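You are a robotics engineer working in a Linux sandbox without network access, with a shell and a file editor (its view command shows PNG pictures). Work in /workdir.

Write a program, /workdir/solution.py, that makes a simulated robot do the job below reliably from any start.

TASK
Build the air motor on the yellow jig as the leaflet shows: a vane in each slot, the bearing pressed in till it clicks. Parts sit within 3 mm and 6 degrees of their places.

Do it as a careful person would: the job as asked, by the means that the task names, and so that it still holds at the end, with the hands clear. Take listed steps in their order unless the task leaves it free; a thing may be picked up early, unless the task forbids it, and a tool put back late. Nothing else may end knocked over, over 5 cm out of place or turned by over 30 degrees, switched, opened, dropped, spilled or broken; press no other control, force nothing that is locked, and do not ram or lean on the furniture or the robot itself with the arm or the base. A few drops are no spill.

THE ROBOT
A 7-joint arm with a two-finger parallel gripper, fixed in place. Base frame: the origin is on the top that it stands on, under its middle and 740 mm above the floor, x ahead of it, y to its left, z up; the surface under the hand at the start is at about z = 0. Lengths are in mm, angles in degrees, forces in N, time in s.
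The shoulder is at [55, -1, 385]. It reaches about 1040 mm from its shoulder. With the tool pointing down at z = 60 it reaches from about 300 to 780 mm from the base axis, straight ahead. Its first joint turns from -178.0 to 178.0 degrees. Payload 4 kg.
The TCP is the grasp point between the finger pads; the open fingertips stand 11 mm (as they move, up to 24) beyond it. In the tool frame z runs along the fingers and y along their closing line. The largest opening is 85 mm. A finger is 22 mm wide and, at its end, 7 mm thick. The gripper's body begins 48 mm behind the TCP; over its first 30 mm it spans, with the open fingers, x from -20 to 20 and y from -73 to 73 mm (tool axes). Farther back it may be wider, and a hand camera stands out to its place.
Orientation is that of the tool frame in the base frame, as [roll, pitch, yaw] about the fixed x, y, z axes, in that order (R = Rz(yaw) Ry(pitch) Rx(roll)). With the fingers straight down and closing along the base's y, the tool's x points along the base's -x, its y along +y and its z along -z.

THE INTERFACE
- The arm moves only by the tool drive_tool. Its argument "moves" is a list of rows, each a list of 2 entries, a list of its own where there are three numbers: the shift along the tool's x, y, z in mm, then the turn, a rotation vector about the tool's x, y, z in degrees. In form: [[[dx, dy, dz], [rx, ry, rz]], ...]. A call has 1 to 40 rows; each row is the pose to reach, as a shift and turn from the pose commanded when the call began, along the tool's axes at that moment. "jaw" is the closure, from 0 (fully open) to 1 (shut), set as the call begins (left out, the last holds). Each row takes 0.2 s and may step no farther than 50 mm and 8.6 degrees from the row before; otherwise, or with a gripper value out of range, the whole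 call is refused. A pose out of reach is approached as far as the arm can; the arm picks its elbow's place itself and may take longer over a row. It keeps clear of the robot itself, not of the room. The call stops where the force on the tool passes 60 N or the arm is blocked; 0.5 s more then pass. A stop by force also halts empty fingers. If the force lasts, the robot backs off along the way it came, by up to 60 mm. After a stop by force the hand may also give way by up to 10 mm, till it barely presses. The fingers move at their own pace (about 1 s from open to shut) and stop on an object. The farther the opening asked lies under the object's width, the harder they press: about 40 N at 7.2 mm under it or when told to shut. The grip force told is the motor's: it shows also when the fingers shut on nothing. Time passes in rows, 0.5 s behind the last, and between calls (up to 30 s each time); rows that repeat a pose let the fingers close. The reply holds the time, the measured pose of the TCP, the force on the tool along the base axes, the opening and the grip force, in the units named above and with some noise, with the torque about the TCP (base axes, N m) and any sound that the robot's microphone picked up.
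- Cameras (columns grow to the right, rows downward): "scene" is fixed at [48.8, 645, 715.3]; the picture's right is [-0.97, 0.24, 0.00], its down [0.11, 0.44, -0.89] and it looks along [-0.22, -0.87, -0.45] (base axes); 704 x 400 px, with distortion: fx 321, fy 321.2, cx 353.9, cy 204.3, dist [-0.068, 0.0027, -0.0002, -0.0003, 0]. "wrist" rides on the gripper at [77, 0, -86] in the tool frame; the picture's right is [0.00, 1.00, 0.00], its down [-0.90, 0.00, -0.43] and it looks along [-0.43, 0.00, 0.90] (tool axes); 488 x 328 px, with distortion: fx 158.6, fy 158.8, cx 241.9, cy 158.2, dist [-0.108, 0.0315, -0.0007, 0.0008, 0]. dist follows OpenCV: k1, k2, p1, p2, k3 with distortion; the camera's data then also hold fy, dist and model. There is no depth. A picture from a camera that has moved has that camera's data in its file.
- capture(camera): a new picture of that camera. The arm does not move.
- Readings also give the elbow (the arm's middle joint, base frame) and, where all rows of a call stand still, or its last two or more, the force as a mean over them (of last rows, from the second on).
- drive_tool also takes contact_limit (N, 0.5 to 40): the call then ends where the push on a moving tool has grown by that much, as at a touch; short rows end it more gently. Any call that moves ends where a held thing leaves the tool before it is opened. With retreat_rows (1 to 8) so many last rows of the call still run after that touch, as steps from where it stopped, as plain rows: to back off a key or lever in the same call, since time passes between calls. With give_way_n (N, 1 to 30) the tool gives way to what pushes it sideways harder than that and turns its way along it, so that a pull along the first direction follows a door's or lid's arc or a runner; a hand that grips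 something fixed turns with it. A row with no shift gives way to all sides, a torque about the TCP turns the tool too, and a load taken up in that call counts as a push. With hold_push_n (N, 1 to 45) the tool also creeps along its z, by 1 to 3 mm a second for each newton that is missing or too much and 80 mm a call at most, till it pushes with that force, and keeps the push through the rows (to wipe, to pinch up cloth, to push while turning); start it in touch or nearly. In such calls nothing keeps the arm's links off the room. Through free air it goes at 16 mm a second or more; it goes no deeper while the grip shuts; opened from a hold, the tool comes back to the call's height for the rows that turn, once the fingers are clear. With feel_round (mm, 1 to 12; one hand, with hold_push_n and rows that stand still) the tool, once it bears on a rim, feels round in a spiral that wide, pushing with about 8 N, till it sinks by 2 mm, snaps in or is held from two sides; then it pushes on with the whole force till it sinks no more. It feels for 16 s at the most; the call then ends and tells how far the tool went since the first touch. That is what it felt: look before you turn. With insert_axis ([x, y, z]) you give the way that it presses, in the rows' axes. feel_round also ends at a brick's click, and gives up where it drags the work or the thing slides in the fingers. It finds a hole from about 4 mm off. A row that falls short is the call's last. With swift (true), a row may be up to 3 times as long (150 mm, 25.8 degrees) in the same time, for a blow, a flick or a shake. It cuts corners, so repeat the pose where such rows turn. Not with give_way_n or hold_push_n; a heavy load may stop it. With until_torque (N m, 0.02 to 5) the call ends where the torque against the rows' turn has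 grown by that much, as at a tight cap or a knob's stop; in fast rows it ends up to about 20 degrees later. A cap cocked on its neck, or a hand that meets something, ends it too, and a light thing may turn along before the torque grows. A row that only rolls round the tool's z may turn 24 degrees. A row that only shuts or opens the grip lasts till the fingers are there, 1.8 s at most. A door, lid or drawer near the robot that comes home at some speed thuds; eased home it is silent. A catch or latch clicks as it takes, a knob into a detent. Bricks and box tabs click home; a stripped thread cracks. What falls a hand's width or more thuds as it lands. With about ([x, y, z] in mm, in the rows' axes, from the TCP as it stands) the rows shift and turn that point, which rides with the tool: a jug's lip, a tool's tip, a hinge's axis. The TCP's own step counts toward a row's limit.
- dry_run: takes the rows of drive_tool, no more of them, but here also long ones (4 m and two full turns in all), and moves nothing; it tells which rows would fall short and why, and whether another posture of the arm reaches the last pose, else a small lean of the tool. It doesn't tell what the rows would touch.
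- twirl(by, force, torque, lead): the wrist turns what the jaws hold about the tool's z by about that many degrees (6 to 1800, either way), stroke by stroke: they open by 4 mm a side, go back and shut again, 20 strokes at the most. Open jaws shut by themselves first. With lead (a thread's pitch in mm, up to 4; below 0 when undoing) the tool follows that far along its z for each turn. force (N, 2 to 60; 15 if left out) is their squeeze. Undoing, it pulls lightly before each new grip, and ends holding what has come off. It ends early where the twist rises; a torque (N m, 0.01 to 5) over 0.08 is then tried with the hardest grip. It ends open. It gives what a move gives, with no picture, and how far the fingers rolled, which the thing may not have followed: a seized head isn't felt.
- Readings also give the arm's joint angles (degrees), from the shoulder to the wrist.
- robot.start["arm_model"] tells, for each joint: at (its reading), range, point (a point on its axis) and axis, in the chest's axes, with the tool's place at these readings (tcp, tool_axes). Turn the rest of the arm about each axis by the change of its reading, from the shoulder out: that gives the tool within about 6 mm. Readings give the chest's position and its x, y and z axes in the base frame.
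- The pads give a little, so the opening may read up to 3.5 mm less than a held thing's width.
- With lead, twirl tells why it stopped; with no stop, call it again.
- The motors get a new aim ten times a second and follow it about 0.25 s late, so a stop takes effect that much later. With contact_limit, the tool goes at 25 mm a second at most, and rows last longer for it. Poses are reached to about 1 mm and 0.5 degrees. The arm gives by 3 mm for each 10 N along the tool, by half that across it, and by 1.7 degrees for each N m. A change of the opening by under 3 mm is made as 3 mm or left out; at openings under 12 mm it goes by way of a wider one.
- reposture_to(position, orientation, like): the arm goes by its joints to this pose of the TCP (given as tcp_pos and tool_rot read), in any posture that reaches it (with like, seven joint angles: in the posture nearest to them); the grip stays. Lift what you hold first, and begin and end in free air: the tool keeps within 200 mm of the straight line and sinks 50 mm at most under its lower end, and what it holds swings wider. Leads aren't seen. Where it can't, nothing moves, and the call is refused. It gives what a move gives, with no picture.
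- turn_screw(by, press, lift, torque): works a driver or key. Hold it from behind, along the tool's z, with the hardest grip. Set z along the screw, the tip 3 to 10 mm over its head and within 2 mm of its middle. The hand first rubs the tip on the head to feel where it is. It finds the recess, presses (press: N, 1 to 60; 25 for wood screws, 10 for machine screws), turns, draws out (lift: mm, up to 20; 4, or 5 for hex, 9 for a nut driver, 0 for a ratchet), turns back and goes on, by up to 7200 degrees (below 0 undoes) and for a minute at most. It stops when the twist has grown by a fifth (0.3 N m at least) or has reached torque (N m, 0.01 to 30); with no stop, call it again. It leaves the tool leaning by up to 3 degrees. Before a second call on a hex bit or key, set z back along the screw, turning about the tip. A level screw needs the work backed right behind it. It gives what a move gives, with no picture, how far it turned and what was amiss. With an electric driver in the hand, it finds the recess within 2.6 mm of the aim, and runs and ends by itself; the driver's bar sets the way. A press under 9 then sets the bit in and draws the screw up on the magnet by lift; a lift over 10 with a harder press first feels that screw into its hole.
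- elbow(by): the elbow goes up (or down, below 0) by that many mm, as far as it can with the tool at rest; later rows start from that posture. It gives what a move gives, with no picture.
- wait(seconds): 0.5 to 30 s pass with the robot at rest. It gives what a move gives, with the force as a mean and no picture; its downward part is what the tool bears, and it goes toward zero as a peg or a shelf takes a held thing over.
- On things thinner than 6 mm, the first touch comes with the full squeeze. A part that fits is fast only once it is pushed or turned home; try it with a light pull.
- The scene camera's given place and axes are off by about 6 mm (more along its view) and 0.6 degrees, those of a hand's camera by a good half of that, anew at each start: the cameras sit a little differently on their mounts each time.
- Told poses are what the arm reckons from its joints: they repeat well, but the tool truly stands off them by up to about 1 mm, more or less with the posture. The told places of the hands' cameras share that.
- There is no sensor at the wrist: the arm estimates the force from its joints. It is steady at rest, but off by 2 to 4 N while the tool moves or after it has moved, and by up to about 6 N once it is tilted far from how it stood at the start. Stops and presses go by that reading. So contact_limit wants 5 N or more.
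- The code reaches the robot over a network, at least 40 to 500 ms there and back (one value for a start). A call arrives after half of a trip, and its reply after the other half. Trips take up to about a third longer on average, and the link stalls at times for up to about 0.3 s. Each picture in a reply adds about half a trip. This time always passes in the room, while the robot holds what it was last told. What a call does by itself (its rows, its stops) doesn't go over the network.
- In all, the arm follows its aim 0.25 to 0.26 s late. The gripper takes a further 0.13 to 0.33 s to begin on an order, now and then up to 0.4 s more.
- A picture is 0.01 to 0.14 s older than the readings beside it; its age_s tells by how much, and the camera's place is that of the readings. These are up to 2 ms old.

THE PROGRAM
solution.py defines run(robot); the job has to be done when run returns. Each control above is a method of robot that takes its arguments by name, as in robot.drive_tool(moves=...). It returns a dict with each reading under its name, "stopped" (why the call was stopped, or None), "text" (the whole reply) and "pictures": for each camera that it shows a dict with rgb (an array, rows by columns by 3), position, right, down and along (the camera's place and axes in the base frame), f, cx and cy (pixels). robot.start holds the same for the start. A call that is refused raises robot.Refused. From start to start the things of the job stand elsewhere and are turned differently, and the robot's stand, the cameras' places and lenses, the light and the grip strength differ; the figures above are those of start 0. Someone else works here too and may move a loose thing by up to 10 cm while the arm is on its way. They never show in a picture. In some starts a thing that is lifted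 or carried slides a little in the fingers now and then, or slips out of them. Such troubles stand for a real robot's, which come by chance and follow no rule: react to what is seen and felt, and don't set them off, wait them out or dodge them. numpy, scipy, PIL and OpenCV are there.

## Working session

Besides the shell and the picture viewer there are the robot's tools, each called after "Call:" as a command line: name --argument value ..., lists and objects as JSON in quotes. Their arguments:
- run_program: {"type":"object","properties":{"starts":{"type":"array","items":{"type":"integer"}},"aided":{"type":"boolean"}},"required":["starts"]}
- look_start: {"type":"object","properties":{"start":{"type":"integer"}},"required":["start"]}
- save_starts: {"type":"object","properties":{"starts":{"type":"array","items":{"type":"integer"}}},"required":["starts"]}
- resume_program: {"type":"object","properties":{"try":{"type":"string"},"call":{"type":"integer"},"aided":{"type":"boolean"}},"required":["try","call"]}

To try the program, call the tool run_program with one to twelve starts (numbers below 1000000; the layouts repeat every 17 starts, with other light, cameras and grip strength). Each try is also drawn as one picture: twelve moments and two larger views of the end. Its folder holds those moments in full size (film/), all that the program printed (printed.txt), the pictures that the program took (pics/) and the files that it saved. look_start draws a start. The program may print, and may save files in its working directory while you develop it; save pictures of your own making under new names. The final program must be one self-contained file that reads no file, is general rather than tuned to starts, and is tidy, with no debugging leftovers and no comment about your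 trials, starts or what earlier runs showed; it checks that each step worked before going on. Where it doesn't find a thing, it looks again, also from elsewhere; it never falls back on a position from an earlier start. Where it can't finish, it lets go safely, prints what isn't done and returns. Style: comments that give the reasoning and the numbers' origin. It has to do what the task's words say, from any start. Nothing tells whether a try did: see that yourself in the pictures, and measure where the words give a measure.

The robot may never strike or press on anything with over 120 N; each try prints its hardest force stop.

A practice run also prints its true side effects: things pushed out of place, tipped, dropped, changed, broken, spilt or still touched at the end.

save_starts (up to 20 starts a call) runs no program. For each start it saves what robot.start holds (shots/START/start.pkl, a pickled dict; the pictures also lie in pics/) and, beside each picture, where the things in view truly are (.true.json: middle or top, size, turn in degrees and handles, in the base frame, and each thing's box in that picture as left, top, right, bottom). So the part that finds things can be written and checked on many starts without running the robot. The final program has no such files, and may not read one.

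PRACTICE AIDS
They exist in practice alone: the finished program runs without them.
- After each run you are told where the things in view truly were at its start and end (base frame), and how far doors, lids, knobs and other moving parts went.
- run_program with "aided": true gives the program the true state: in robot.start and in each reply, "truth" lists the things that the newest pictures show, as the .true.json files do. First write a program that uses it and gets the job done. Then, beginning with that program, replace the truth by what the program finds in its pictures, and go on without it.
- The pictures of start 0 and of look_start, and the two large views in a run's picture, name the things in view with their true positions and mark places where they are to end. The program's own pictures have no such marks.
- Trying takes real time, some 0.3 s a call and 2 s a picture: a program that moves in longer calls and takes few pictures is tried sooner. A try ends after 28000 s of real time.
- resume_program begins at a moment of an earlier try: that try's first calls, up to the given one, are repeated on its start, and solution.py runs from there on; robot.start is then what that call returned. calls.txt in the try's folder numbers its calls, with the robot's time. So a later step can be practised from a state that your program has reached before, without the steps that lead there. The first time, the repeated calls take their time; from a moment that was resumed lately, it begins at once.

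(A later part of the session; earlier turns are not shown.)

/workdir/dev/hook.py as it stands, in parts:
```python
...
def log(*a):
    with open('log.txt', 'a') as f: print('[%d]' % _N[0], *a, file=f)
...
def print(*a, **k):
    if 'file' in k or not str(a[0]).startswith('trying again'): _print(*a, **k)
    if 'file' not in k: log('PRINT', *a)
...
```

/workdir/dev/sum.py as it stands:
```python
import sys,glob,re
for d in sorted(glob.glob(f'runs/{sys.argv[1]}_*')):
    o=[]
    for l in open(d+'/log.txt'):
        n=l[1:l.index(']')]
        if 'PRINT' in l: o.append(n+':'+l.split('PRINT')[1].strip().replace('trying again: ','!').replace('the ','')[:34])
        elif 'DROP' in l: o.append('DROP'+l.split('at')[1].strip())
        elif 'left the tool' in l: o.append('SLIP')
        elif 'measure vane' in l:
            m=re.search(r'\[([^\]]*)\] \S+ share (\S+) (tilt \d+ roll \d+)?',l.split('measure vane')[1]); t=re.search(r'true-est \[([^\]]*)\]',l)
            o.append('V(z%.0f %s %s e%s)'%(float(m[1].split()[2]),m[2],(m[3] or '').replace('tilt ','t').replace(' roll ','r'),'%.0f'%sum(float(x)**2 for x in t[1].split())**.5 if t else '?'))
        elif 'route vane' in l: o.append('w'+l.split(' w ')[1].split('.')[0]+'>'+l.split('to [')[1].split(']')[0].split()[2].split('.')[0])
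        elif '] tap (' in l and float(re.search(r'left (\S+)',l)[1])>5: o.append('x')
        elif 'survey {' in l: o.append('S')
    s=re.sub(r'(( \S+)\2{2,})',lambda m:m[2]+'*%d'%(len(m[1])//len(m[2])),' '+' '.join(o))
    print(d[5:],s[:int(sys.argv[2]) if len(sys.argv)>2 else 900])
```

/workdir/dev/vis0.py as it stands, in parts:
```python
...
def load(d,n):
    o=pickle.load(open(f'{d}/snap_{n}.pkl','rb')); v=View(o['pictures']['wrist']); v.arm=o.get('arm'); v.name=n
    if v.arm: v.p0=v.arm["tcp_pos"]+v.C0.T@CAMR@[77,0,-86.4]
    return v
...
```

```bash
cd /workdir && cat > dev/yaws2.py <<'EOF'
import sys,glob,re,pickle,numpy as np
w=lambda a:(a+30)%60-30
for d in sorted(sum((glob.glob(f'runs/{r}_*') for r in sys.argv[1:]),[])):
    L=open(d+'/log.txt').read()
    for n,a in re.findall(r'\[(\d+)\] turn (\S+)',L):
        T={}
        for k in (1,2):
            for f in glob.glob(d+'/snap_%03d_*'%(int(n)+k)):
                for t in pickle.load(open(f,'rb')).get('truth') or []: T[t['name'],tuple(t['centre'])]=t
        R=[t for (n,c),t in T.items() if n=='slotted rotor'][0]; C=[t for (n,c),t in T.items() if n=='motor cylinder'][0]
        jy=45*round(C['yaw']/45)
        V=[t for (n,c),t in T.items() if n=='fibre vane' and np.hypot(*(np.array(c)-R['centre'])[:2])<25]
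        ix=lambda t:int((np.degrees(np.arctan2(*(np.array(t['centre'])-R['centre'])[1::-1]))-jy+30)%360//60)
        print(d[5:],'T'+a,'rotor %+d'%w(R['yaw']-jy),' '.join('%d:%+d/%.1f'%(ix(t),w(t['yaw']-jy),np.hypot(*(np.array(t['centre'])-R['centre'])[:2])) for t in sorted(V,key=ix)))
EOF
python3 dev/yaws2.py 049
```

```text
049_start65 T179 rotor -3 4:-5/14.3 5:-5/14.6
049_start65 T2 rotor -1 4:-2/14.6 5:-2/14.6
049_start67 T-2 rotor +0 1:-1/13.3
049_start67 T181 rotor -3 4:-5/14.3 5:-5/13.6
049_start67 T3 rotor +0 4:-1/14.3 5:-2/13.6
049_start67 T3 rotor +2 1:+2/12.6 2:+1/15.3 3:+2/13.5 4:+1/14.6 5:+0/13.3
049_start67 T-62 rotor -2 0:-2/14.2 1:+3/16.3 2:+0/13.6 3:+1/15.6 4:+0/14.3 5:-1/13.9
049_start67 T-57 rotor +0 0:+3/14.9 1:+3/15.5 2:+7/18.4 3:+3/15.6 4:+2/14.3 5:+2/13.6
049_start72 T180 rotor +4 4:+2/13.6 5:+2/13.2
049_start72 T-5 rotor +0 4:+0/13.6 5:+0/14.6
049_start72 T-60 rotor -1 0:+0/14.2 1:+6/18.4 2:-1/14.6 3:+1/14.9 4:+0/13.3 5:+1/13.6
049_start72 T-59 rotor +0 0:+3/15.6 1:+3/16.8 2:+5/17.5 3:+2/15.6 4:+1/13.3 5:+1/12.6
049_start73 T180 rotor -1 4:-3/13.3 5:-3/13.3
049_start73 T-59 rotor -1 0:-1/13.5 1:-1/14.3 2:+0/14.6 3:+2/15.6 4:+1/14.3 5:+1/14.9
049_start78 T-181 rotor -3 4:-1/14.3 5:-1/13.6
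049_start78 T3 rotor +0 4:+1/13.3 5:+1/13.3
049_start78 T61 rotor +1 0:-2/15.6 1:+1/12.6 2:+1/12.2 3:+1/12.8 4:+1/13.6 5:-1/14.6
049_start79 T181 rotor -6 4:-8/13.6 5:-9/14.3
049_start79 T6 rotor -1 4:-2/13.9 5:-3/13.9
049_start79 T-59 rotor -1 0:+2/14.0 1:+1/14.4 2:+0/12.5 3:+2/15.0 4:+1/13.9 5:+1/13.9
```

```bash
cd /workdir && for s in 67 72 73 78 79; do grep -B1 -A3 '[0-9]\] turn -\?\(5\|6\)[0-9] ' runs/049_start$s/log.txt | grep 'motor\|\] turn' | sed 's/share.*litter//; s/ w 9.*//; s/motor \[[^]]*\]//' | tr -d "'" | cut -c1-170; echo; done; python3 dev/sum.py 049 | head -1 | cut -c1-900
```

```text
[75]  yaw 2.0  0 [61:13.7, 121:14.7, 181:12.9, 241:13.4, 301:12.7, 1:12.9] | V 2:13.5 61:13.3 122:14.6 183:12.0 242:13.9 298:14.3
[75] turn -62
[77]  yaw -3.4  0 [56:16.7, 116:14.2, 176:15.2, 236:13.4, 296:13.2, 356:14.2] | V 57:16.3 117:13.6 177:15.6 234:14.3 293:13.9 356:14.2
[77] turn -57
[79]  yaw -0.2  0 [59:15.9, 119:17.2, 179:14.4, 239:13.4, 299:13.7, 359:14.7] | V 58:15.5 121:18.4 180:15.6 238:14.3 298:13.6 356:14.9

[56]  yaw 0.1  0 [60:12.9, 120:16.4, 180:13.4, 240:13.2, 300:12.9, 0:12.7] | V 60:12.6 119:16.5 178:13.5 240:13.3 298:13.6 358:12.7
[56] turn -60
[58]  yaw -0.7  0 [59:17.9, 119:14.9, 179:14.7, 239:13.2, 299:12.7, 359:14.4] | V 58:18.4 118:14.6 176:14.9 236:13.3 297:13.6 355:14.2
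[58] turn -59
[60]  yaw -0.4  0 [59:16.7, 119:17.2, 179:14.2, 239:12.4, 299:12.7, 359:14.9] | V 59:16.8 120:17.5 181:15.6 240:13.3 297:12.6 358:15.6

[82]  yaw -1.5  0 [58:12.9, 118:13.4, 178:13.9, 238:13.4, 298:13.9, 358:15.4] | V 60:13.3 119:12.6 239:13.6 299:14.3 359:17.0
[82] turn -59
[84]  yaw -1.2  0 [58:13.9, 118:14.9, 178:14.7, 238:12.4, 298:13.7, 358:14.2] | V 58:14.3 118:14.6 177:15.6 235:14.3 295:14.9 359:13.5

[56]  yaw -0.8  0 [59:13.2, 119:13.4, 179:12.9, 239:12.9, 299:13.2, 359:13.2] | V 59:12.4 120:12.4 179:12.7 240:14.6 298:14.6 353:12.8
[56] turn 61
[58]  yaw 1.9  0 [61:13.9, 121:12.9, 181:12.9, 241:12.9, 301:13.7, 1:15.2] | V 0:15.6 63:12.6 125:12.2 185:12.8 241:13.6 298:14.6

[56]  yaw -1.5  0 [358:12.2, 58:13.2, 118:13.2, 178:12.9, 238:12.4, 298:13.7] | V 0:13.0 62:13.0 123:12.5 179:12.0 234:13.9 295:13.9
[56] turn -59
[58]  yaw -1.4  0 [358:13.9, 58:15.2, 118:13.4, 178:15.2, 238:12.4, 298:12.9] | V 61:14.4 123:12.5 179:15.0 234:13.9 295:13.9 356:14.0

049_start65  S SLIP 24:!stopped in row 12: held thing lef S SLIP 39:!stopped in row 4: held thing left 47:!fingers didn't shut on cylinder S w3>49 SLIP 80:!stopped in row 5: held thing left V(z25 1.02  e0) w3>49*6 SLIP 111:!stopped in row 15: held thing lef V(z20 0.43 t82r82 e278) S V(z27 0.56  e1) V(z99 0.31  e390) V(z29 0.47 t90r90 e172) V(z19 0.41  e368) S V(z10 0.43 t90r0 e19) V(z30 0.34 t90r90 e227) V(z30 0.44 t90r0 e166) 156:Stopped: can't find vane. Not done
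```

View /workdir/runs/049_start65/film.png

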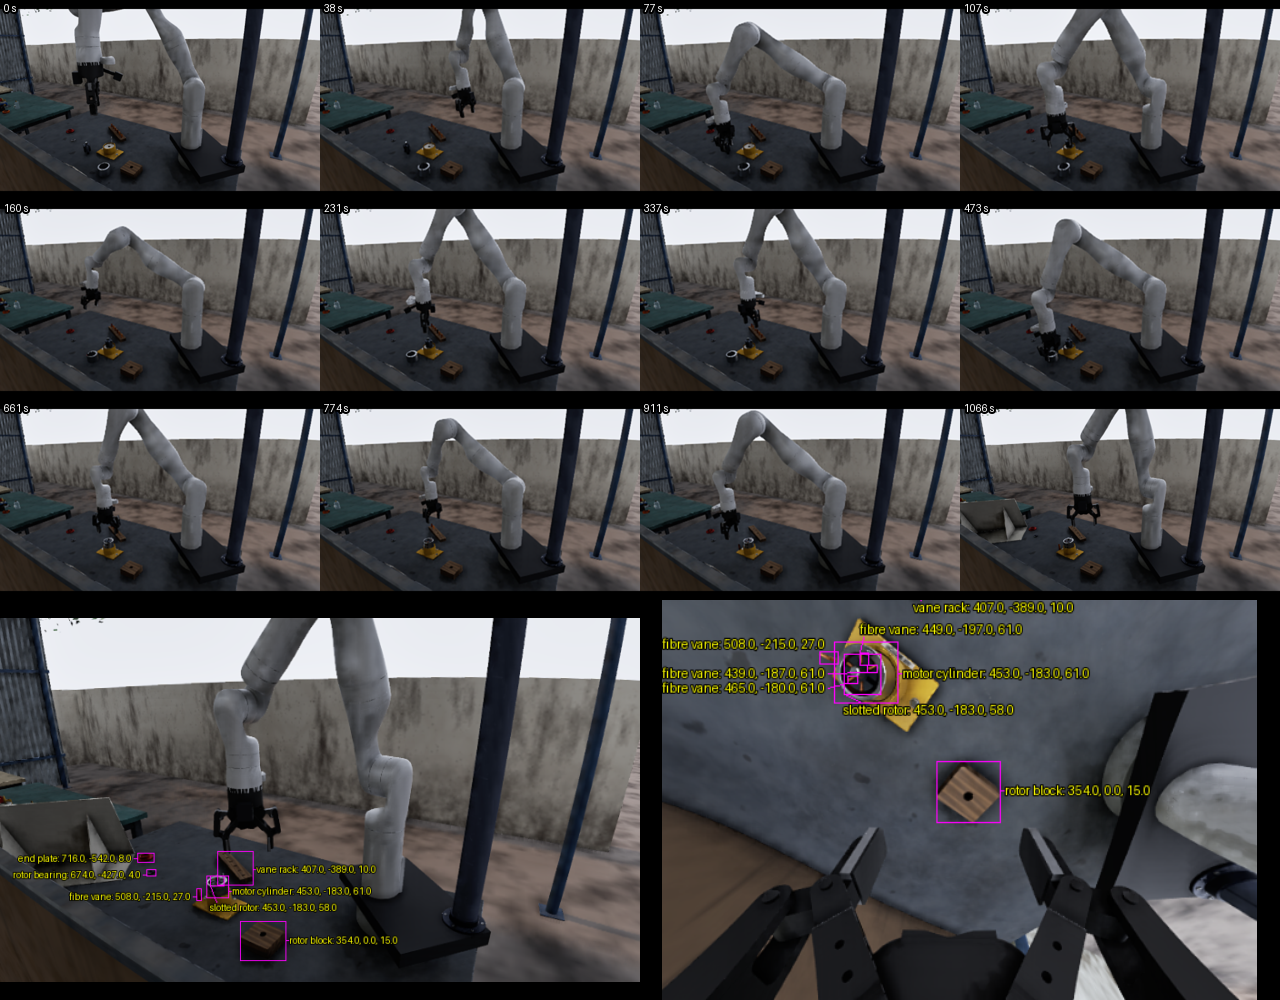

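```bash
cd /workdir; ls runs | tail -15; ls runs/049_start65 | head -30; tail -60 runs/049_start65/log.txt | cut -c1-260
```

```text
048_start71
048_start72
048_start73
048_start74
048_start75
048_start76
048_start77
048_start78
048_start79
049_start65
049_start67
049_start72
049_start73
049_start78
049_start79
calls.txt
film
film.png
log.txt
pics
printed.txt
snap_001_measure_jig-find_jig.pkl
snap_002_measure_jig-find_jig.pkl
snap_003_measure_jig-find_jig.pkl
snap_004_measure_jig-find_jig.pkl
snap_005_measure_jig-find_jig.pkl
snap_006_measure_jig-find_jig.pkl
snap_007_measure_jig-find_jig.pkl
snap_008_measure_jig-find_jig.pkl
snap_009_look_down_on-survey.pkl
snap_010_look_down_on-survey.pkl
snap_011_look_down_on-survey.pkl
snap_012_look_down_on-survey.pkl
snap_013_look_down_on-survey.pkl
snap_014_look_down_on-survey.pkl
snap_015_look_down_on-survey.pkl
snap_016_look_down_on-survey.pkl
snap_017_views_of-measure.pkl
snap_018_views_of-measure.pkl
snap_019_look_at_hold-take.pkl
snap_020_views_of-measure.pkl
snap_021_views_of-measure.pkl
snap_022_views_of-measure.pkl
snap_023_views_of-measure.pkl
snap_024_look_at_hold-take.pkl
[80] PRINT trying again: stopped in row 5: the held thing left the tool; the commanded pose is now the measured one
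[82] motor [ 0.3 -0.2] yaw -1.0 share 0.87 litter 0 [] | V 
[84] measure rack [ 407.7 -389.     0. ] 109.1 share 0.89
[87] measure vane [ 378.2 -304.    25. ] -160.9 share 1.02  | true-est [-0.2  0.  -0. ] yaw -1 tilt 0 [0.43, 0.42, 0.46, 1.02]
[87] route vane w 3.0 14.0 to [ 456.3 -171.4   49.8] [(64, 0), (-84, 0)]
[87] take: left 0.2 err [0.1 0.6 0.2] F [0.2, 0.6, 1.0]
[87]   shut 3.3
[87] tap (0.0, 0.0) z 50 left -0.4 F [-0.2 -1.2  0.4]
[89] motor [ 0.1 -0.1] yaw -0.6 share 0.88 litter 0 ['119:13.7'] | V 120:13.3
[91] measure rack [ 407.6 -389.1    0. ] 109.2 share 0.92
[91] route vane w 3.0 14.0 to [ 465.  -180.3   49.8] [(64, 0), (38, 0)]
[91] take: left -0.3 err [ 0.3  0.1 -0.3] F [0.7, 0.0, 0.1]
[91]   shut 3.3
[91] tap (0.0, 0.0) z 50 left 0.0 F [-1.5 -0.9  0.9]
[93] motor [ 0.1 -0.4] yaw 0.5 share 0.81 litter 0 ['60:13.2', '120:13.4'] | V 56:12.4 120:13.3
[93] turn 179 w 9.6 err [ 0.1  0.3 -0.1] F [1.7, 1.0, 0.1] [-0.17, 0.3, 0.11]
[93]   turned [ 0.1  0.1 -0.2] 0.0 F [0.7, -0.7, 0.3] [-0.19, 0.08, 0.11]
[93]   turned [-0.1  0.2 -0.3] 0.1 F [0.5, -0.9, -0.3] [-0.07, 0.18, 0.04]
[95] motor [-0.2  0. ] yaw -2.0 share 0.92 litter 0 ['237:12.4', '297:12.7'] | V 236:14.3 299:14.6
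[95] turn 2 w 9.6 err [-0.2  0.2 -0.8] F [1.8, 0.8, 0.4] [-0.22, 0.44, 0.09]
[95]   turned [-0.   0.5 -0.8] 0.1 F [0.4, 1.1, 0.7] [-0.07, 0.23, 0.15]
[95]   turned [-0.   0.4 -0.8] -0.0 F [1.1, 1.2, -0.4] [-0.24, 0.26, 0.1]
[97] motor [-0.1  0. ] yaw -0.1 share 0.89 litter 0 ['239:12.7', '299:12.9'] | V 240:14.6 299:14.6
[99] measure rack [ 407.5 -389.    -0. ] 109.1 share 0.86
[99] route vane w 3.0 14.0 to [ 456.  -171.1   49.8] [(67, 0), (-83, 0)]
[99] take: left -1.0 err [ 0.3  0.3 -1. ] F [1.3, -0.1, 0.0]
[99]   shut 3.3
[99] tap (0.0, 0.0) z 50 left 0.4 F [ 1.2 -0.5  2.5]
[101] motor [-0.1 -0.1] yaw 0.4 share 0.87 litter 0 ['120:13.7', '240:12.9', '300:12.4'] | V 120:12.4 240:14.6 299:14.6
[103] measure rack [ 407.5 -389.     0. ] 109.1 share 0.94
[103] route vane w 3.0 14.0 to [ 464.9 -180.1   49.8] [(67, 0), (39, 0)]
[103] take: left -0.8 err [ 0.4  0.2 -0.8] F [1.0, 0.0, -0.7]
[103]   shut 3.3
[103] tap (0.0, 0.0) z 50 left -0.1 F [-1.   0.8  2.2]
[105] motor [-0.1 -0.2] yaw 0.2 share 0.88 litter 0 ['60:13.4', '120:13.4', '240:12.7', '300:12.9'] | V 60:12.4 120:12.4 240:14.6 299:14.6
[107] measure rack [ 407.4 -389.    -0. ] 109.1 share 0.92
[107] route vane w 3.0 14.0 to [ 461.6 -192.3   49.8] [(69, 0), (-19, 0)]
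[107] take: left -1.0 err [ 0.9  0.2 -1. ] F [1.5, 0.1, 0.6]
[107]   shut 3.3
[107] tap (0.0, 0.0) z 50 left 0.5 F [-0.  -0.4  0.9]
[109] motor [-0.1  0.1] yaw 0.8 share 0.83 litter 0 ['60:13.4', '120:13.4', '240:12.7', '300:12.9', '0:13.2'] | V 60:12.4 120:12.4 240:14.6 299:14.6 359:13.5
[111] measure rack [ 407.5 -388.8   -0. ] 109.0 share 0.97
[111] route vane w 3.0 14.0 to [ 443.6 -174.4   49.8] [(71, 0), (-20, 0)]
[111] take: left 0.2 err [0.5 0.  0.2] F [0.5, 0.3, 1.5]
[111]   shut 3.3
[111]   short: [ 50.9 -12.2  19.4] stopped in row 15: the held thing left the tool; the commanded pose is now the measured on [-12.0, 41.7, 20.0, 102.3, -21.2, 39.4, 5.8] 
[111] PRINT trying again: stopped in row 15: the held thing left the tool; the commanded pose is now the measured one
[113] motor [-0. -0.] yaw 0.2 share 0.88 litter 0 ['60:13.2', '120:13.7', '240:12.9', '300:12.7', '0:13.2'] | V 60:12.4 120:12.4 240:14.6 299:14.6 359:13.5
[115] measure rack [ 407.3 -388.8   -0. ] 109.0 share 0.97
[118] measure vane [ 421.  -479.3   19.6] -69.6 share 0.43 tilt 82 roll 82 | true-est [ 87.  264.3   7.4] yaw 35 tilt 1 [0.39, 0.43, 0.16, 0.25]
[126] survey {'end plate': [0.85, 0.49], 'bearing': [0.58, 0.3], 'vane': [0.33, 0.29], 'rack': [0.78, 0.24], 'block': [0.84, 0.46]}
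[129] measure vane [ 508.2 -214.    27. ] 137.3 share 0.56  | true-est [-0.2 -1.   0. ] yaw 8 tilt 1 [0.43, 0.36, 0.56]
[132] measure vane [466. 217.  99.] 168.3 share 0.31  | true-est [ -10. -388.  -38.] yaw 86 tilt 0 [0.26, 0.3, 0.31]
[135] measure vane [390.  -14.9  29.1] 45.4 share 0.47 tilt 90 roll 90 | true-est [  66.  -156.1   31.9] yaw 29 tilt 0 [0.46, 0.47, 0.14]
[138] measure vane [ 715.3 -518.9   19. ] 28.4 share 0.41  | true-est [-207.3  303.9    8. ] yaw -63 tilt 1 [0.02, 0.03, 0.41]
[147] survey {'end plate': [0.83, 0.46], 'bearing': [0.63, 0.25], 'vane': [0.52, 0.44], 'rack': [0.73, 0.31], 'block': [0.72, 0.5]}
[150] measure vane [ 512.7 -208.9    9.5] -35.6 share 0.43 tilt 90 roll 0 | true-est [-4.7 -6.1 17.5] yaw 1 tilt 1 [0.43, 0.41, 0.36]
[153] measure vane [354.2  30.   30.4] -47.4 share 0.34 tilt 90 roll 90 | true-est [ 101.8 -201.    30.6] yaw -59 tilt 0 [0.3, 0.34, 0.3]
[156] measure vane [367.7 -34.   30.5] 133.5 share 0.44 tilt 90 roll 0 | true-est [  88.3 -137.    30.5] yaw -60 tilt 0 [0.44, 0.43, 0.32]
[156] PRINT Stopped: can't find the vane. Not done: vanes, end plate, bearing, pressing the bearing in.
```

```bash
cd /workdir; cat src/60_bench.py
```

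```text
# ---------------------------------------------------------------- what is where

# Places in the jig's frame to look down on. From 280 mm a picture covers 800 by 550 and shows
# the bearing 15 pixels wide. The second round looks from in between and farther out.
SURVEYS = ([(-220, 60), (-220, -170), (-20, -170), (-20, 80), (180, 80), (180, -170), (360, -150), (360, 80)],
           [(-300, 120), (-120, -50), (-150, -280), (80, -280), (80, -50), (80, 130), (280, -40),
            (300, -280), (440, -40)])
LEDGES = (0.0, JIG_BASE_TOP, RACK_TOP, BLOCK_TOP, MOTOR_FACE)  # the heights that a part may land on
BENCH_TOP = post(Pose(), 5000.0, -1.0)
STAND = post(Pose(), STAND_R + 27.0, 300.0)     # the arm refuses to bring the hand any nearer


class Bench:
    """Knows where things were last seen, looks for them, and says which poses are free."""

    def __init__(self, arm):
        self.arm = arm
        self.jig = find_jig(arm)
        self.built = {}                 # kind: its pose in the motor
        self.guesses = {"rack": []}     # kind: where it may be, the likeliest pose first
        self.racked = set(range(6))     # the rack's slots that should still hold a vane
        self.left_at_jig = False        # a round part has left the hand there and not been seen since
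        self.survey(SURVEYS[0])

    def survey(self, spots):
        """Charts the bench. The profiles are the parts' brightness from the middle outward."""
        views = [look_down_on(self.arm, self.jig([x, y, 0.0]), 280.0) for x, y in spots]
        self.ignore_racked(views)
        chart = Chart(views, self.jig)
        shaft_end = [(4.5, 180), (6, 100), (12, 50)]

        def upright(*looks):
            return [(score, standing(*point)) for score, point in chart.round_things(*looks)]
        found = {
            ROTOR: upright(ROTOR_LEN, "grey", shaft_end)
            + [(score, lying(point + ROTOR_R * UP, SHAFT_MIDDLE, 0.0, 0.0))
               for score, point in chart.round_things(ROTOR_R, "grey", shaft_end)],
            CYLINDER: upright(CYLINDER_LEN, "grey", [(19, 20), (22, 80), (27, 150), (32, 85)])
            + upright(45.0, "grey", [(19, 160), (27, 100), (40, 80)]),      # on its side it is a bright patch
            PLATE: upright(BEARING_LEN, "red", [(27, 100), (35, 0)]),
            BEARING: upright(BEARING_LEN, "r", [(5.2, 30), (7.6, 160), (10.7, 80), (12.9, 160), (16, 90)]),
            VANE: [(score, lying(pose.p, VANE_LEN / 2, pose.yaw, 90.0)) for score, pose in
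                   chart.oblong_things(chart.tinted(BEARING_LEN, 0.45, 0.15), VANE_LEN / 2, VANE_WIDTH / 2, 4)],
            "rack": chart.oblong_things(chart.tinted(RACK_TOP, 0.27, 0.15), *RACK_HALF),
            "block": chart.oblong_things(chart.tinted(BLOCK_TOP, 0.27, 0.15), *BLOCK_HALF)}
        log('survey', {getattr(k, 'name', k): [round(s, 2) for s, p in sorted(v, key=lambda f: -f[0])[:2]] for k, v in found.items() if k not in self.built})  # dev
        self.guesses = {kind: [pose for _, pose in sorted(scored, key=lambda f: -f[0])]
                        for kind, scored in found.items()}
        self.leaflet = chart.leaflet

    def rack_slots(self):
        return [rack @ slot for rack in self.guesses["rack"][:1] for slot in RACK_SLOTS]

    def racked_vanes(self):
        return [slot for k, slot in enumerate(self.rack_slots()) if k in self.racked]

    def empty_slots(self):
        return [slot for k, slot in enumerate(self.rack_slots()) if k not in self.racked]

    def ignore_racked(self, views):
        """Strikes out the vanes in the rack, which would pass for vanes that have fallen."""
        for pose in self.racked_vanes():
            for view in views:
                view.ignore(pose(corners((-7.0, -3.5, RACK_TOP - RACK_FLOOR), (7.0, 3.5, VANE_LEN + 2.0))))

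    def things(self, without=None):
        """All that stands on the bench, but for the part whose pose is `without`."""
        jig = self.jig
        solids = [Solid(jig, JIG_HALF, 0.0, JIG_BASE_TOP), post(jig, JIG_RIM_R, JIG_RIM_TOP),
                  post(jig @ Pose([0, -PIN_AT, 0]), 1.75, PIN_TOP)]
        solids += [post(jig @ Pose([x, 0, 0]), 8.0, 15.0) for x in (-50, 50)]       # its bolts
        if self.left_at_jig:        # it may hang on the rotor or stand on top of it
            solids.append(post(jig, 55.0, MOTOR_FACE + CYLINDER_LEN + 4.0))
        if self.leaflet:    # 420 by 328, leaning back at 54 degrees; grown by 15
            solids.append(Solid(self.leaflet @ Pose(R=turn("x", 54.0)) @ Pose([0, 164, 0]), (210, 164), 15.0, 15.0))
        solids += [Solid(block, BLOCK_HALF, 2.0, BLOCK_TOP) for block in self.guesses["block"][:1]]
        solids += [Solid(rack, RACK_HALF, 0.5, RACK_TOP) for rack in self.guesses["rack"][:1]]
        parts = [(kind, pose) for kind in (ROTOR, CYLINDER, PLATE, BEARING)
                 for pose in ([self.built[kind]] if kind in self.built else self.guesses[kind][:1])]
        for kind, pose in parts + [(VANE, pose) for pose in self.racked_vanes()]:
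            if without is None or np.linalg.norm(pose.p - without.p) > 1.0:
                solids += solids_of(kind, pose)
        return solids

    def solids(self, without=None):
        return [BENCH_TOP, STAND] + self.things(without)

    def views_of(self, point, count=2):
        """Close pictures of a point from different sides. They are taken about 30 degrees off
        the vertical, as the metal parts mirror the dark gripper when seen from straight above."""
        solids, options = self.solids(), []
        for tilt, ahead in ((0, 3), (10, 13), (-10, -7), (20, 20), (-20, -17), (-30, -22), (30, 20), (40, 20)):
            for twist in range(-120, 121, 30):
                for distance in range(160, 290, 10):
                    pose = viewpoint(point, distance, twist, tilt, ahead)
                    if (within_reach(pose) and self.arm.raised(pose, ROTOR_LEN + 5.0).p[2] == pose.p[2]
                            and gap(pose(hand_points(JAW_SPAN)), solids) > 30.0):
                        hidden = gap(np.linspace(point, pose(CAMERA_AT), 20)[3:], solids) < 5.0
                        options.append((strain(pose) + abs(tilt) / 5 + distance / 20 + 10 * hidden, twist, pose))
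                        break
        views, twists = [], []
        for _ in range(count if options else 0):
            _, twist, pose = min(options, key=lambda o: o[0] + sum(max(90 - abs(o[1] - t), 0) / 10 for t in twists))
            self.arm.travel(pose, jaw=0.0)
            views.append(self.arm.look())
            twists.append(twist)
        return views

    def measure(self, kind, guess):
        """The thing's pose from close pictures, or None if it isn't near the guess. Where there
        is no such thing, up to half of the edge points fit by chance, and more for the plain rack.
        A round part that fits about that well is looked at again, from more sides."""
        if kind == "rack":
            views = self.views_of(guess(RACK_TOP * UP))
            pose, share = measure_rack(views, guess) if views else (None, 0.0)
            log('measure rack', pose.p, round(pose.yaw, 1), 'share %.2f' % share)  # dev
            return pose if share > 0.75 else None
        point = kind.middle(guess) + 5.0 * UP if kind is VANE else guess((kind.length - 8.0) * UP)
        for count in (3,) if kind is VANE else (2, 4):
            views = self.views_of(point, count)
            if not views:
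                return None
            if kind is VANE:
                self.ignore_racked(views)
                fits = measure_fallen_vane(views, kind.middle(guess), self.things())
                fits.append(measure_standing_vane(views, point))
                fits += [measure_racked_vane(views, slot) for slot in self.empty_slots() if apart(slot.p, point) < 30.0]
            else:
                fits = measure_round(views, kind, np.r_[point[:2], kind.hull(guess)[:, 2].min()])
            pose, share = max(fits, key=lambda found: found[1])
            log('measure', kind.name, kind.middle(pose), round(pose.yaw, 1), 'share %.2f' % share, 'tilt %.0f roll %.0f' % (np.degrees(np.arccos(pose.R[2, 2].clip(-1, 1))), np.degrees(np.arcsin(min(abs(pose.R[2, 0]), 1)))) * int(pose.R[2, 2] < .999), truth(views[-1], kind, pose), [round(s, 2) for p, s in fits])  # dev
            if not 0.42 < share <= 0.58:
                break
        return pose if share > 0.58 else None

    def locate(self, kind):
        """Measures a thing where it was last seen; if it isn't there, searches the bench anew.
        A part that is home in the motor, or stuck above that, would show in no survey."""
        on_jig = [self.jig.at_height(kind.home + rise) for rise in (0.0, 24.0) if self.left_at_jig]
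        for spots in (None,) + SURVEYS:
            if spots:
                self.survey(spots)
            guesses = self.guesses[kind][:5]
            for guess in guesses + on_jig if spots else on_jig + guesses:
                pose = self.measure(kind, guess)
                if pose:
                    self.guesses[kind], self.left_at_jig = [pose], False
                    return pose
        raise Stuck("can't find the " + getattr(kind, "name", kind))

    def free_spot(self, near):
        """The place with most room round it, well within reach and close to `near`."""
        solids = self.things()
        spots = [self.jig([x, y, 0.0]) for x in range(-200, 301, 20) for y in range(-240, 141, 20)]
        return max((spot for spot in spots if 380.0 < apart(spot, SHOULDER) < 560.0),
                   key=lambda spot: min(gap(spot[None], solids), 90.0) - 0.05 * apart(spot, near))


def warmth_on_motor(views, face, points):
    """For each view, how much warmer than the cylinder's steel these points are, as a share of
    the steel's brightness: about -0.05 for an empty slot, 0.2 to 0.5 for a vane, 0 if hidden."""
    steel, warmth = face + 25.0 * towards(np.arange(0, 360, 10)), []
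    for view in views:
        red, blue = (np.median(view.sample(channel, view.project(steel))) for channel in "rb")
        warmth.append(view.values("r", points) / red - view.values("b", points) / blue)
    return np.nan_to_num(warmth)


def vane_in_slot(views, face, yaw):
    """The radius of the middle of the vane in this slot of the rotor, or None if it is empty.
    Where the shaft hides its inner end, or its outer end is seen from the side, that end seems
    farther out; so the view that shows an end nearest counts, and even that by 0.3 too far."""
    radii, ends = np.arange(6.0, 24.0, 0.5), []
    for warmth in warmth_on_motor(views, face, face + np.outer(radii, towards(yaw))):
        level = warmth[(radii >= 13.0) & (radii <= 16.5)].mean()    # any vane covers this stretch
        if level > 0.1:
            ends.append(radii[warmth > level / 2][[0, -1]])
    return np.min(ends, 0).mean() - 0.3 if ends else None


def settled(kind, pose):
    """Pictures tell heights only to about 2 mm, so a part that is that near to a ledge rests on it."""
    lowest = kind.hull(pose)[:, 2].min()
    sink = min((lowest - top for top in LEDGES), key=abs)
    return pose.shifted(-sink * UP) if abs(sink) < 3.5 else pose


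def measure_rack(views, guess):
    poses = [standing(*guess.p, guess.yaw + d) for d in (-4, -2, 0, 2, 4)]
    return fit_standing(views, RACK_EDGES, scan(views, RACK_EDGES, poses, 12.0, 1.5)[0])


def measure_racked_vane(views, slot):
    """The slot gives the pose. With next to nothing to search, far fewer edges fit by chance
    than in the other fits (a quarter at most), which the added share makes up for."""
    pose, _ = scan(views, RACKED_VANE_EDGES, [slot], 2.0, 0.5)
    return slot, fit_standing(views, RACKED_VANE_EDGES, pose, spin=3.0)[1] + 0.15


def measure_standing_vane(views, near):
    """A vane that slips out just above a ledge may stay on its end. A survey smears it, so the
    search is wide. This fit has to be clearly better than that of a vane in the rack."""
    poses = [standing(*near[:2], z, yaw) for z in LEDGES for yaw in range(0, 180, 20)]
    pose, _ = scan(views, VANE_EDGES, poses, 40.0, 2.5, span=2.0)
    poses = [standing(*pose.p[:2], z, yaw) for z in LEDGES for yaw in range(0, 180, 6)]
    pose, share = fit_standing(views, VANE_EDGES, scan(views, VANE_EDGES, poses, 4.0, 1.0)[0])
    return pose, share - 0.1


def over_ground(kind, poses, ground, rises):
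    return [pose.shifted(ground + (rise - kind.hull(pose)[:, 2].min()) * UP) for pose in poses for rise in rises]


def best_turn(views, kind, edges, pose, reach):
    poses = [pose @ standing(*ORIGIN, yaw) for yaw in range(0, kind.period, 5)]
    return scan(views, edges, poses, reach, 0.75)[0]


def fit_level(views, kind, edges, pose):
    """Fits a part that doesn't lean, and its height too unless it is down on the bench."""
    pose, share = fit_standing(views, edges, pose, rise=4.0)
    return fit_standing(views, edges, settled(kind, pose)) if kind.hull(pose)[:, 2].min() < 12.0 else (pose, share)


def measure_upright(views, kind, ground):
    """The part may stand higher than guessed: on the jig's base, or not quite home."""
    edges, fits = kind.looks[0].edges, []
    for rise in (0.0, 4.0, 8.0):
        poses = [standing(*ground + rise * UP, k * kind.period / 8) for k in range(8)]
        pose, _ = scan(views, edges, poses, 12.0, 1.5)
        fits.append(fit_level(views, kind, edges, best_turn(views, kind, edges, pose, 1.5)))
    return fits


def measure_tumbled(views, kind, look, ground):
    """A part that has about this look may rest on something or lean on it. Gives a level fit
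    and a leaning one, which has to be clearly better to count, being so much freer."""
    edges, pivot = look.edges, np.vstack([edge.points for edge in look.edges])[:, 2].mean() * UP
    level, _ = scan(views, edges, over_ground(kind, look.poses, ground, range(0, 25, 6)), 18.0, 2.25, span=1.5)
    poses = [level.swung([x, y, 0], pivot).shifted(rise * UP) for rise in (-4, 0, 4)
             for x in range(-40, 41, 8) for y in range(-40, 41, 8) if np.hypot(x, y) < 42]
    pose, _ = scan(views, edges, poses, 6.0, 1.5, span=1.5)
    pose, share = fit_free(views, edges, best_turn(views, kind, edges, pose, 3.0), pivot[2])
    axis = pose.R[:, 2]
    lean = wrap(np.degrees(np.arccos(axis[2].clip(-1.0, 1.0))), 90.0)
    level = settled(kind, pose.swung(-lean * towards(bearing_of(axis) + 90.0), pivot))
    return [fit_level(views, kind, edges, best_turn(views, kind, edges, level, 3.0)), (pose, share - 0.1)]


def measure_round(views, kind, ground):
    """Goes on to the less likely looks only while the part isn't plain to see. The order also
    matters because an upright plate has all the edges of an overturned one."""
    fits = measure_upright(views, kind, ground)
    for look in kind.looks:
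        if max(share for _, share in fits) < 0.75:
            fits += [(pose, share + look.credit) for pose, share in measure_tumbled(views, kind, look, ground)]
    return fits


def measure_fallen_vane(views, near, things):
    """It may lie on top of one of the things, or lean on it with one end. Gives a fit for it
    lying flat and one for it on edge."""
    half, ground = VANE_LEN / 2, MOTOR_FACE if near[2] > JIG_RIM_TOP else 0.0
    poses = [lying(np.array([near[0], near[1], ground + z]), half, a, 90.0)
             for z in range(2, 35, 4) for a in range(0, 180, 9)]
    pose, _ = scan(views, VANE_EDGES, poses, 15.0, 2.5, span=2.0)
    middle, direction, fits = VANE.middle(pose), bearing_of(pose.R[:, 2]), []
    for roll in (90.0, 0.0):
        poses = [lying(middle + z * UP, half, direction + a, roll, pitch)
                 for z in (-6, -3, 0, 3) for a in (-4, 0, 4) for pitch in range(-50, 51, 10)]
        pose, _ = scan(views, VANE_EDGES, poses, 3.0, 1.5, span=1.5)
        pose, _ = fit_free(views, VANE_EDGES, pose, half, (3, 3, 3), (5, 5, 0.1))
        upward = pose.R[:, 2] * np.sign(pose.R[2, 2])
        pitch = np.degrees(np.arcsin(upward[2]))
        # With nothing near to hold it up it lies on the bench, though shadow may hide its lower part.
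        alone = gap(pose(np.linspace(ORIGIN, VANE_LEN * UP, 9)) * (1, 1, 0), things) > 8.0
        pose = lying(VANE.middle(pose), half, bearing_of(upward), roll, 0.0 if alone or pitch < 7.0 else pitch)
        pose = pose.shifted(-VANE.hull(pose)[:, 2].min() * UP) if alone else settled(VANE, pose)
        fits.append(fit_standing(views, VANE_EDGES, pose, spin=5.0))
    return fits
```

```bash
cd /workdir; cat src/40_arm.py src/50_setup.py
```

```text
# ---------------------------------------------------------------- the arm

SHOULDER = np.array([60.0, 0.0, 385.0])     # from the arm model, as are the lengths below
WRIST = np.array([0.0, 0.0, -310.0])        # in the tool frame
SAFE_Z = 140.0      # only the leaflet is higher, even with a part fallen on the motor


def twist_of(pose):
    """About the angle of the last joint: 0 with the camera looking at the robot."""
    return wrap(heading_and_tilt(pose)[0] - bearing_of(pose.p - SHOULDER) - 180.0)


def strain(pose):
    """How awkward a pose is for the arm; infinite if it is out of reach. The wrist gets from
    243 to 735 from the shoulder, and the last joint to 175 degrees; the margins leave the elbow
    some play. Leaning by over 56 degrees, the forearm would come down among the things."""
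    stretch, twist = np.linalg.norm(pose(WRIST) - SHOULDER), twist_of(pose)
    if not 265.0 < stretch < 718.0 or abs(twist) > 145.0 or pose.R[2, 2] > -0.55:
        return np.inf
    return (twist / 80.0) ** 2 + max(stretch - 680.0, 300.0 - stretch, 0.0) / 15.0


def within_reach(pose):
    return np.isfinite(strain(pose))


def drawn_in(pose):
    """The pose, moved towards or away from the robot if the wrist is too far or too near."""
    wrist = pose(WRIST) - SHOULDER
    level = np.sqrt(max(np.clip(np.linalg.norm(wrist), 260.0, 724.0) ** 2 - wrist[2] ** 2, 0.0))
    return pose.shifted((level - np.hypot(*wrist[:2])) * towards(bearing_of(wrist)))


def viewpoint(point, distance, twist, tilt, ahead=0.0):
    """The tool's pose that has a point at this distance from the camera, `ahead` degrees
    past the picture's middle towards the fingers."""
    heading = bearing_of(point - SHOULDER) + 180.0 + twist
    axes = hand((0, 0, 0), heading, tilt).R
    ray = turn("y", -ahead) @ CAMERA_AXES[2]
    return Pose(point - axes @ (CAMERA_AT + distance * ray), axes)


def rows(start, goal, step, spin=None, bend=0.0):
    """Poses from start to goal, along an arc round the robot so as not to cut close to it.
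    `spin` picks the way round for the heading, and `bend` swerves to one side.
    If the turning takes longer than the way, it gets a head start."""
    if spin is None:
        spin = wrap(heading_and_tilt(goal)[0] - heading_and_tilt(start)[0])
    lean = rotation_vector(start.R.T @ turn("z", -spin) @ goal.R)
    swing = wrap(bearing_of(goal.p - SHOULDER) - bearing_of(start.p - SHOULDER))
    first, last = start.p - SHOULDER, turn("z", -swing) @ (goal.p - SHOULDER)
    way = np.linalg.norm([*(last - first), np.pi * bend,
                          np.radians(swing) * max(np.hypot(*first[:2]), np.hypot(*last[:2]))])
    moving = int(way / step - 1e-6) + 1
    count = max(moving, int((abs(spin) + np.linalg.norm(lean)) / 8.0) + 1)
    swerve, poses = bend * towards(bearing_of(goal.p - start.p) + 90.0), []
    for left in range(count - 1, -1, -1):
        gone, turned = max(1.0 - left / moving, 0.0), 1.0 - left / count
        poses.append(Pose(
            SHOULDER + turn("z", gone * swing) @ (first + gone * (last - first)) + np.sin(np.pi * gone) * swerve,
            turn("z", turned * spin) @ start.R @ rotation(turned * lean)))
    return poses


class Arm:
    """Moves the robot by poses in the base frame and keeps its latest readings."""

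    def __init__(self, robot):
        self.robot = robot
        self.mount = np.zeros(6)
        self.load = np.zeros((0, 3))    # the corners of what is held, in the tool frame
        self.note(robot.start)
        self.aim = self.pose            # the commanded pose, which rows count from

    def note(self, reply):
        self.reply = reply
        self.opening = reply["gripper_width"]
        self.pose = Pose(reply["tcp_pos"],
                         Rotation.from_euler("xyz", reply["tool_rot"], degrees=True).as_matrix())

    def order(self, control, **arguments):
        try:
            self.note(control(**arguments))
        except self.robot.Refused as refusal:
            raise Trouble("the robot refused: %s" % refusal) from None

    def drive(self, poses, **options):
        """Runs rows through these poses. Tells whether it came to the last one."""
        # 20 rows turn by less than a half turn, so their rotation vectors don't wrap.
        # The short call comes first, so that the pause between calls isn't near the goal.
        for end in range(len(poses) % 20 or 20, len(poses) + 1, 20):
            part = poses[max(end - 20, 0):end]
            steps = [self.aim.inverse() @ pose for pose in part]
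            self.order(self.robot.drive_tool, **options,
                       moves=[[step.p.tolist(), rotation_vector(step.R).tolist()] for step in steps])
            if self.reply["stopped"] or differ(self.pose, part[-1], 5.0, 3.0):
                if 'changed by as much' not in (self.reply["stopped"] or ''): log('  short:', (part[-1].inverse() @ self.pose).p, (self.reply["stopped"] or '')[:90], self.reply['joint angles'], self.reply.get('heard', ''))  # dev
                self.aim = self.pose
                return False
            self.aim = part[-1]
        return True

    def move(self, goal, step=20.0, **options):
        """Goes to a pose nearby; a last still row lets the arm come to rest."""
        return self.drive(rows(self.aim, goal, step) + [goal], **options)

    def raised(self, pose, floor=SAFE_Z):
        """The pose, lifted if need be till the hand and its load are above the floor,
        which is a height or a list of solids."""
        points = pose(np.vstack([hand_points(0.0, round(self.opening)), self.load]))
        rise = floor - points[:, 2].min() if np.isscalar(floor) else rise_over(points, floor)
        return pose.shifted(max(rise, 0.0) * UP)

    def across(self, goal, floor, step, bend=0.0):
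        """The poses that lead up and across to over a goal, with the last joint kept off its stops."""
        start, last_joint = self.aim, self.reply["joint angles"][6]
        spin = (twist_of(goal) - last_joint - wrap(twist_of(start) - last_joint)
                + wrap(bearing_of(goal.p - SHOULDER) - bearing_of(start.p - SHOULDER)))
        return [drawn_in(self.raised(pose, floor)) for pose in [start] + rows(start, goal, step, spin, bend)]

    def follow(self, way_of, floor, step, **options):
        """Goes through the poses that way_of() gives, from a good posture."""
        self.keep_posture(floor)
        for _ in range(2):
            way = [self.aim] + way_of()
            if self.drive([row for a, b in zip(way, way[1:] + way[-1:]) for row in rows(a, b, step)], **options):
                return
            if self.reply["stopped"]:
                raise Trouble(self.reply["stopped"])
            self.unwind()       # a joint has run into its stop
        raise Trouble("the arm can't reach that place")

    def travel(self, goal, floor=SAFE_Z, **options):
        """Goes up, across and down to a pose."""
        self.follow(lambda: self.across(goal, floor, 30.0) + [goal], floor, 35.0, **options)

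    def carry(self, goal, solids):
        """Brings the load over a goal. It goes slowly, and by the lowest way round and over
        the solids, so that a part that slips out neither tumbles nor rolls far."""
        def lowest_way():
            low = goal.at_height(min(goal.p[2], self.aim.p[2]))
            ways = [self.across(low, solids, 16.0, bend) for bend in (0, 40, -40, 80, -80, 120, -120)]
            return min(ways, key=lambda way: sum(pose.p[2] - low.p[2] + 500.0 * (not within_reach(pose))
                                                 for pose in way))
        self.follow(lowest_way, solids, 21.0)

    def keep_posture(self, floor):
        """The arm picks its own posture, and that drifts: the elbow sinks to one side, and
        a strong lean of the hand can flip the wrist over."""
        sideways = np.cross(UP, towards(bearing_of(self.pose(WRIST) - SHOULDER)))
        if abs((self.reply["elbow"] - SHOULDER) @ sideways) > 170.0:
            self.move(self.raised(self.aim, floor))
            self.order(self.robot.elbow, by=400.0)
            log('  elbow', self.reply['joint angles'], self.pose.p - self.aim.p)  # dev
        if abs(self.reply["joint angles"][4]) > 125.0:
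            self.unwind()

    def unwind(self):
        """Takes the plain posture. The tool may sink by 50 and stray by 200 on the way,
        so this is done well above the leaflet, whose top is at 270."""
        self.move(drawn_in(self.raised(self.aim, 340.0)))
        outward = bearing_of(self.aim.p - SHOULDER)
        plain = hand(SHOULDER + 420.0 * towards(outward), outward + 180.0)
        self.order(self.robot.reposture_to, position=plain.p.tolist(), like=[outward, 20, 0, 100, 0, 60, 0],
                   orientation=Rotation.from_matrix(plain.R).as_euler("xyz", degrees=True).tolist())
        self.aim = self.pose if self.reply["stopped"] else plain
        log('  unwind', self.reply['joint angles'], self.pose.p - self.aim.p)  # dev

    def lower(self, goal, limit=7.0):
        """Goes over a pose and down to it, but stops at a touch. Tells how far above it the tool is."""
        over = goal.at_height(self.aim.p[2])
        self.drive(rows(self.aim, over, 5.0) + [over] + rows(over, goal, 5.0) + [goal], contact_limit=limit)
        return self.pose.p[2] - goal.p[2]

    def lift(self, by):
        return self.move(self.aim.shifted(by * UP))

    def feel_round(self, radius, push):
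        """Lets the hand search for a hole under what it holds, and push it in."""
        self.drive([self.aim] * 2, hold_push_n=push, feel_round=radius,
                   insert_axis=(-self.aim.R[2]).tolist())
        log('  felt:', [l for l in self.reply['text'].split('\n') if 'since' in l or 'feel' in l or 'felt' in l][:1])  # dev
        self.aim = self.pose

    def wipe(self, way, push):
        """Moves level by `way`, bearing down all along."""
        self.move(self.aim.shifted(way), 5.0, hold_push_n=push, insert_axis=(-self.aim.R[2]).tolist())
        self.aim = self.pose

    def jaws(self, opening):
        self.drive([self.aim], jaw=closure(opening))

    def look(self):
        picture = self.robot.capture(camera="wrist")["pictures"]["wrist"]
        return View(picture, self.pose.p, self.opening, self.mount)


def closure(opening):
    return float(np.clip(1 - opening / JAW_SPAN, 0, 1))


# ---------------------------------------------------------------- getting one's bearings

def sweep(arm):
    """The first picture, then more from a sweep round the robot. The sweep keeps
    the starting height and stays near the robot, where there is room."""
    azimuth, height = bearing_of(arm.pose.p - SHOULDER), max(arm.pose.p[2], 300.0)
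    yield View(arm.robot.start["pictures"]["wrist"], arm.pose.p, arm.opening, arm.mount)
    side = -np.sign(azimuth) or 1.0
    for swing in (25, 0, 50, -25, 75, -50, 100, 125):
        outward = azimuth + side * swing
        twist = np.copysign(90.0, arm.reply["joint angles"][6])     # the picture's width lies outward
        arm.travel(hand(SHOULDER + 400.0 * towards(outward), outward + 180.0 + twist).at_height(height))
        yield arm.look()


def measure_jig(arm, rough):
    """Calibrates the camera on the jig and gives the jig's pose. Looks from all round, near
    and far, straight and aslant, keep the mount's shift and its turn apart."""
    side = np.copysign(1.0, arm.reply["joint angles"][6])
    views = []
    for twist, distance, tilt, ahead in ((135, 270, 0, -15), (135, 205, 20, 0), (90, 205, 0, -25),
                                         (45, 205, 0, 5), (0, 210, -15, -5), (-45, 260, 0, -30),
                                         (-90, 205, 20, 0), (-135, 205, 0, 5)):
        pose = arm.raised(viewpoint(rough([0, 0, 30]), distance, side * twist, tilt, ahead), PIN_TOP + 14.0)
        if within_reach(pose):
            # The way to the first of them may lead over the leaflet, so it keeps its height.
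            arm.travel(pose, SAFE_Z if views else max(arm.aim.p[2] - 30.0, SAFE_Z))
            views.append(arm.look())
    # From afar the base plate may have been half hidden, so its turn is taken from these views.
    rough = len(views) >= 4 and spot_jig(views)
    if not rough:
        raise Trouble("the jig doesn't show from enough sides")
    jig, mount, share = calibrate(views, rough)
    log('jig', jig.p, round(jig.yaw, 1), 'mount', mount, 'share %.2f' % share)  # dev
    if share < 0.6:
        raise Trouble("the pictures of the jig don't agree")
    arm.mount = mount
    return label_to_front(views, jig)


def find_jig(arm):
    for view in sweep(arm):
        rough = spot_jig([view])
        try:
            if rough:
                return measure_jig(arm, rough)
        except Trouble as trouble:
            print("trying again:", trouble)
            arm.move(drawn_in(arm.raised(arm.aim, 300.0)))      # back above the leaflet
    raise Stuck("the yellow jig is not to be found")


def look_down_on(arm, point, distance):
    """A picture from about straight above a point, or from the nearest place within reach."""
    outward = towards(bearing_of(point - SHOULDER))
    for shift in sorted(range(-300, 301, 30), key=abs):
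        for tilt, ahead in ((15, -10), (25, 0), (0, -20), (-10, -25)):
            pose = viewpoint(point + shift * outward, distance, 0.0, tilt, ahead)
            if within_reach(pose) and apart(pose.p, SHOULDER) > 260.0:
                arm.travel(pose)
                return arm.look()
    raise Trouble("the arm can't look at the bench")
```

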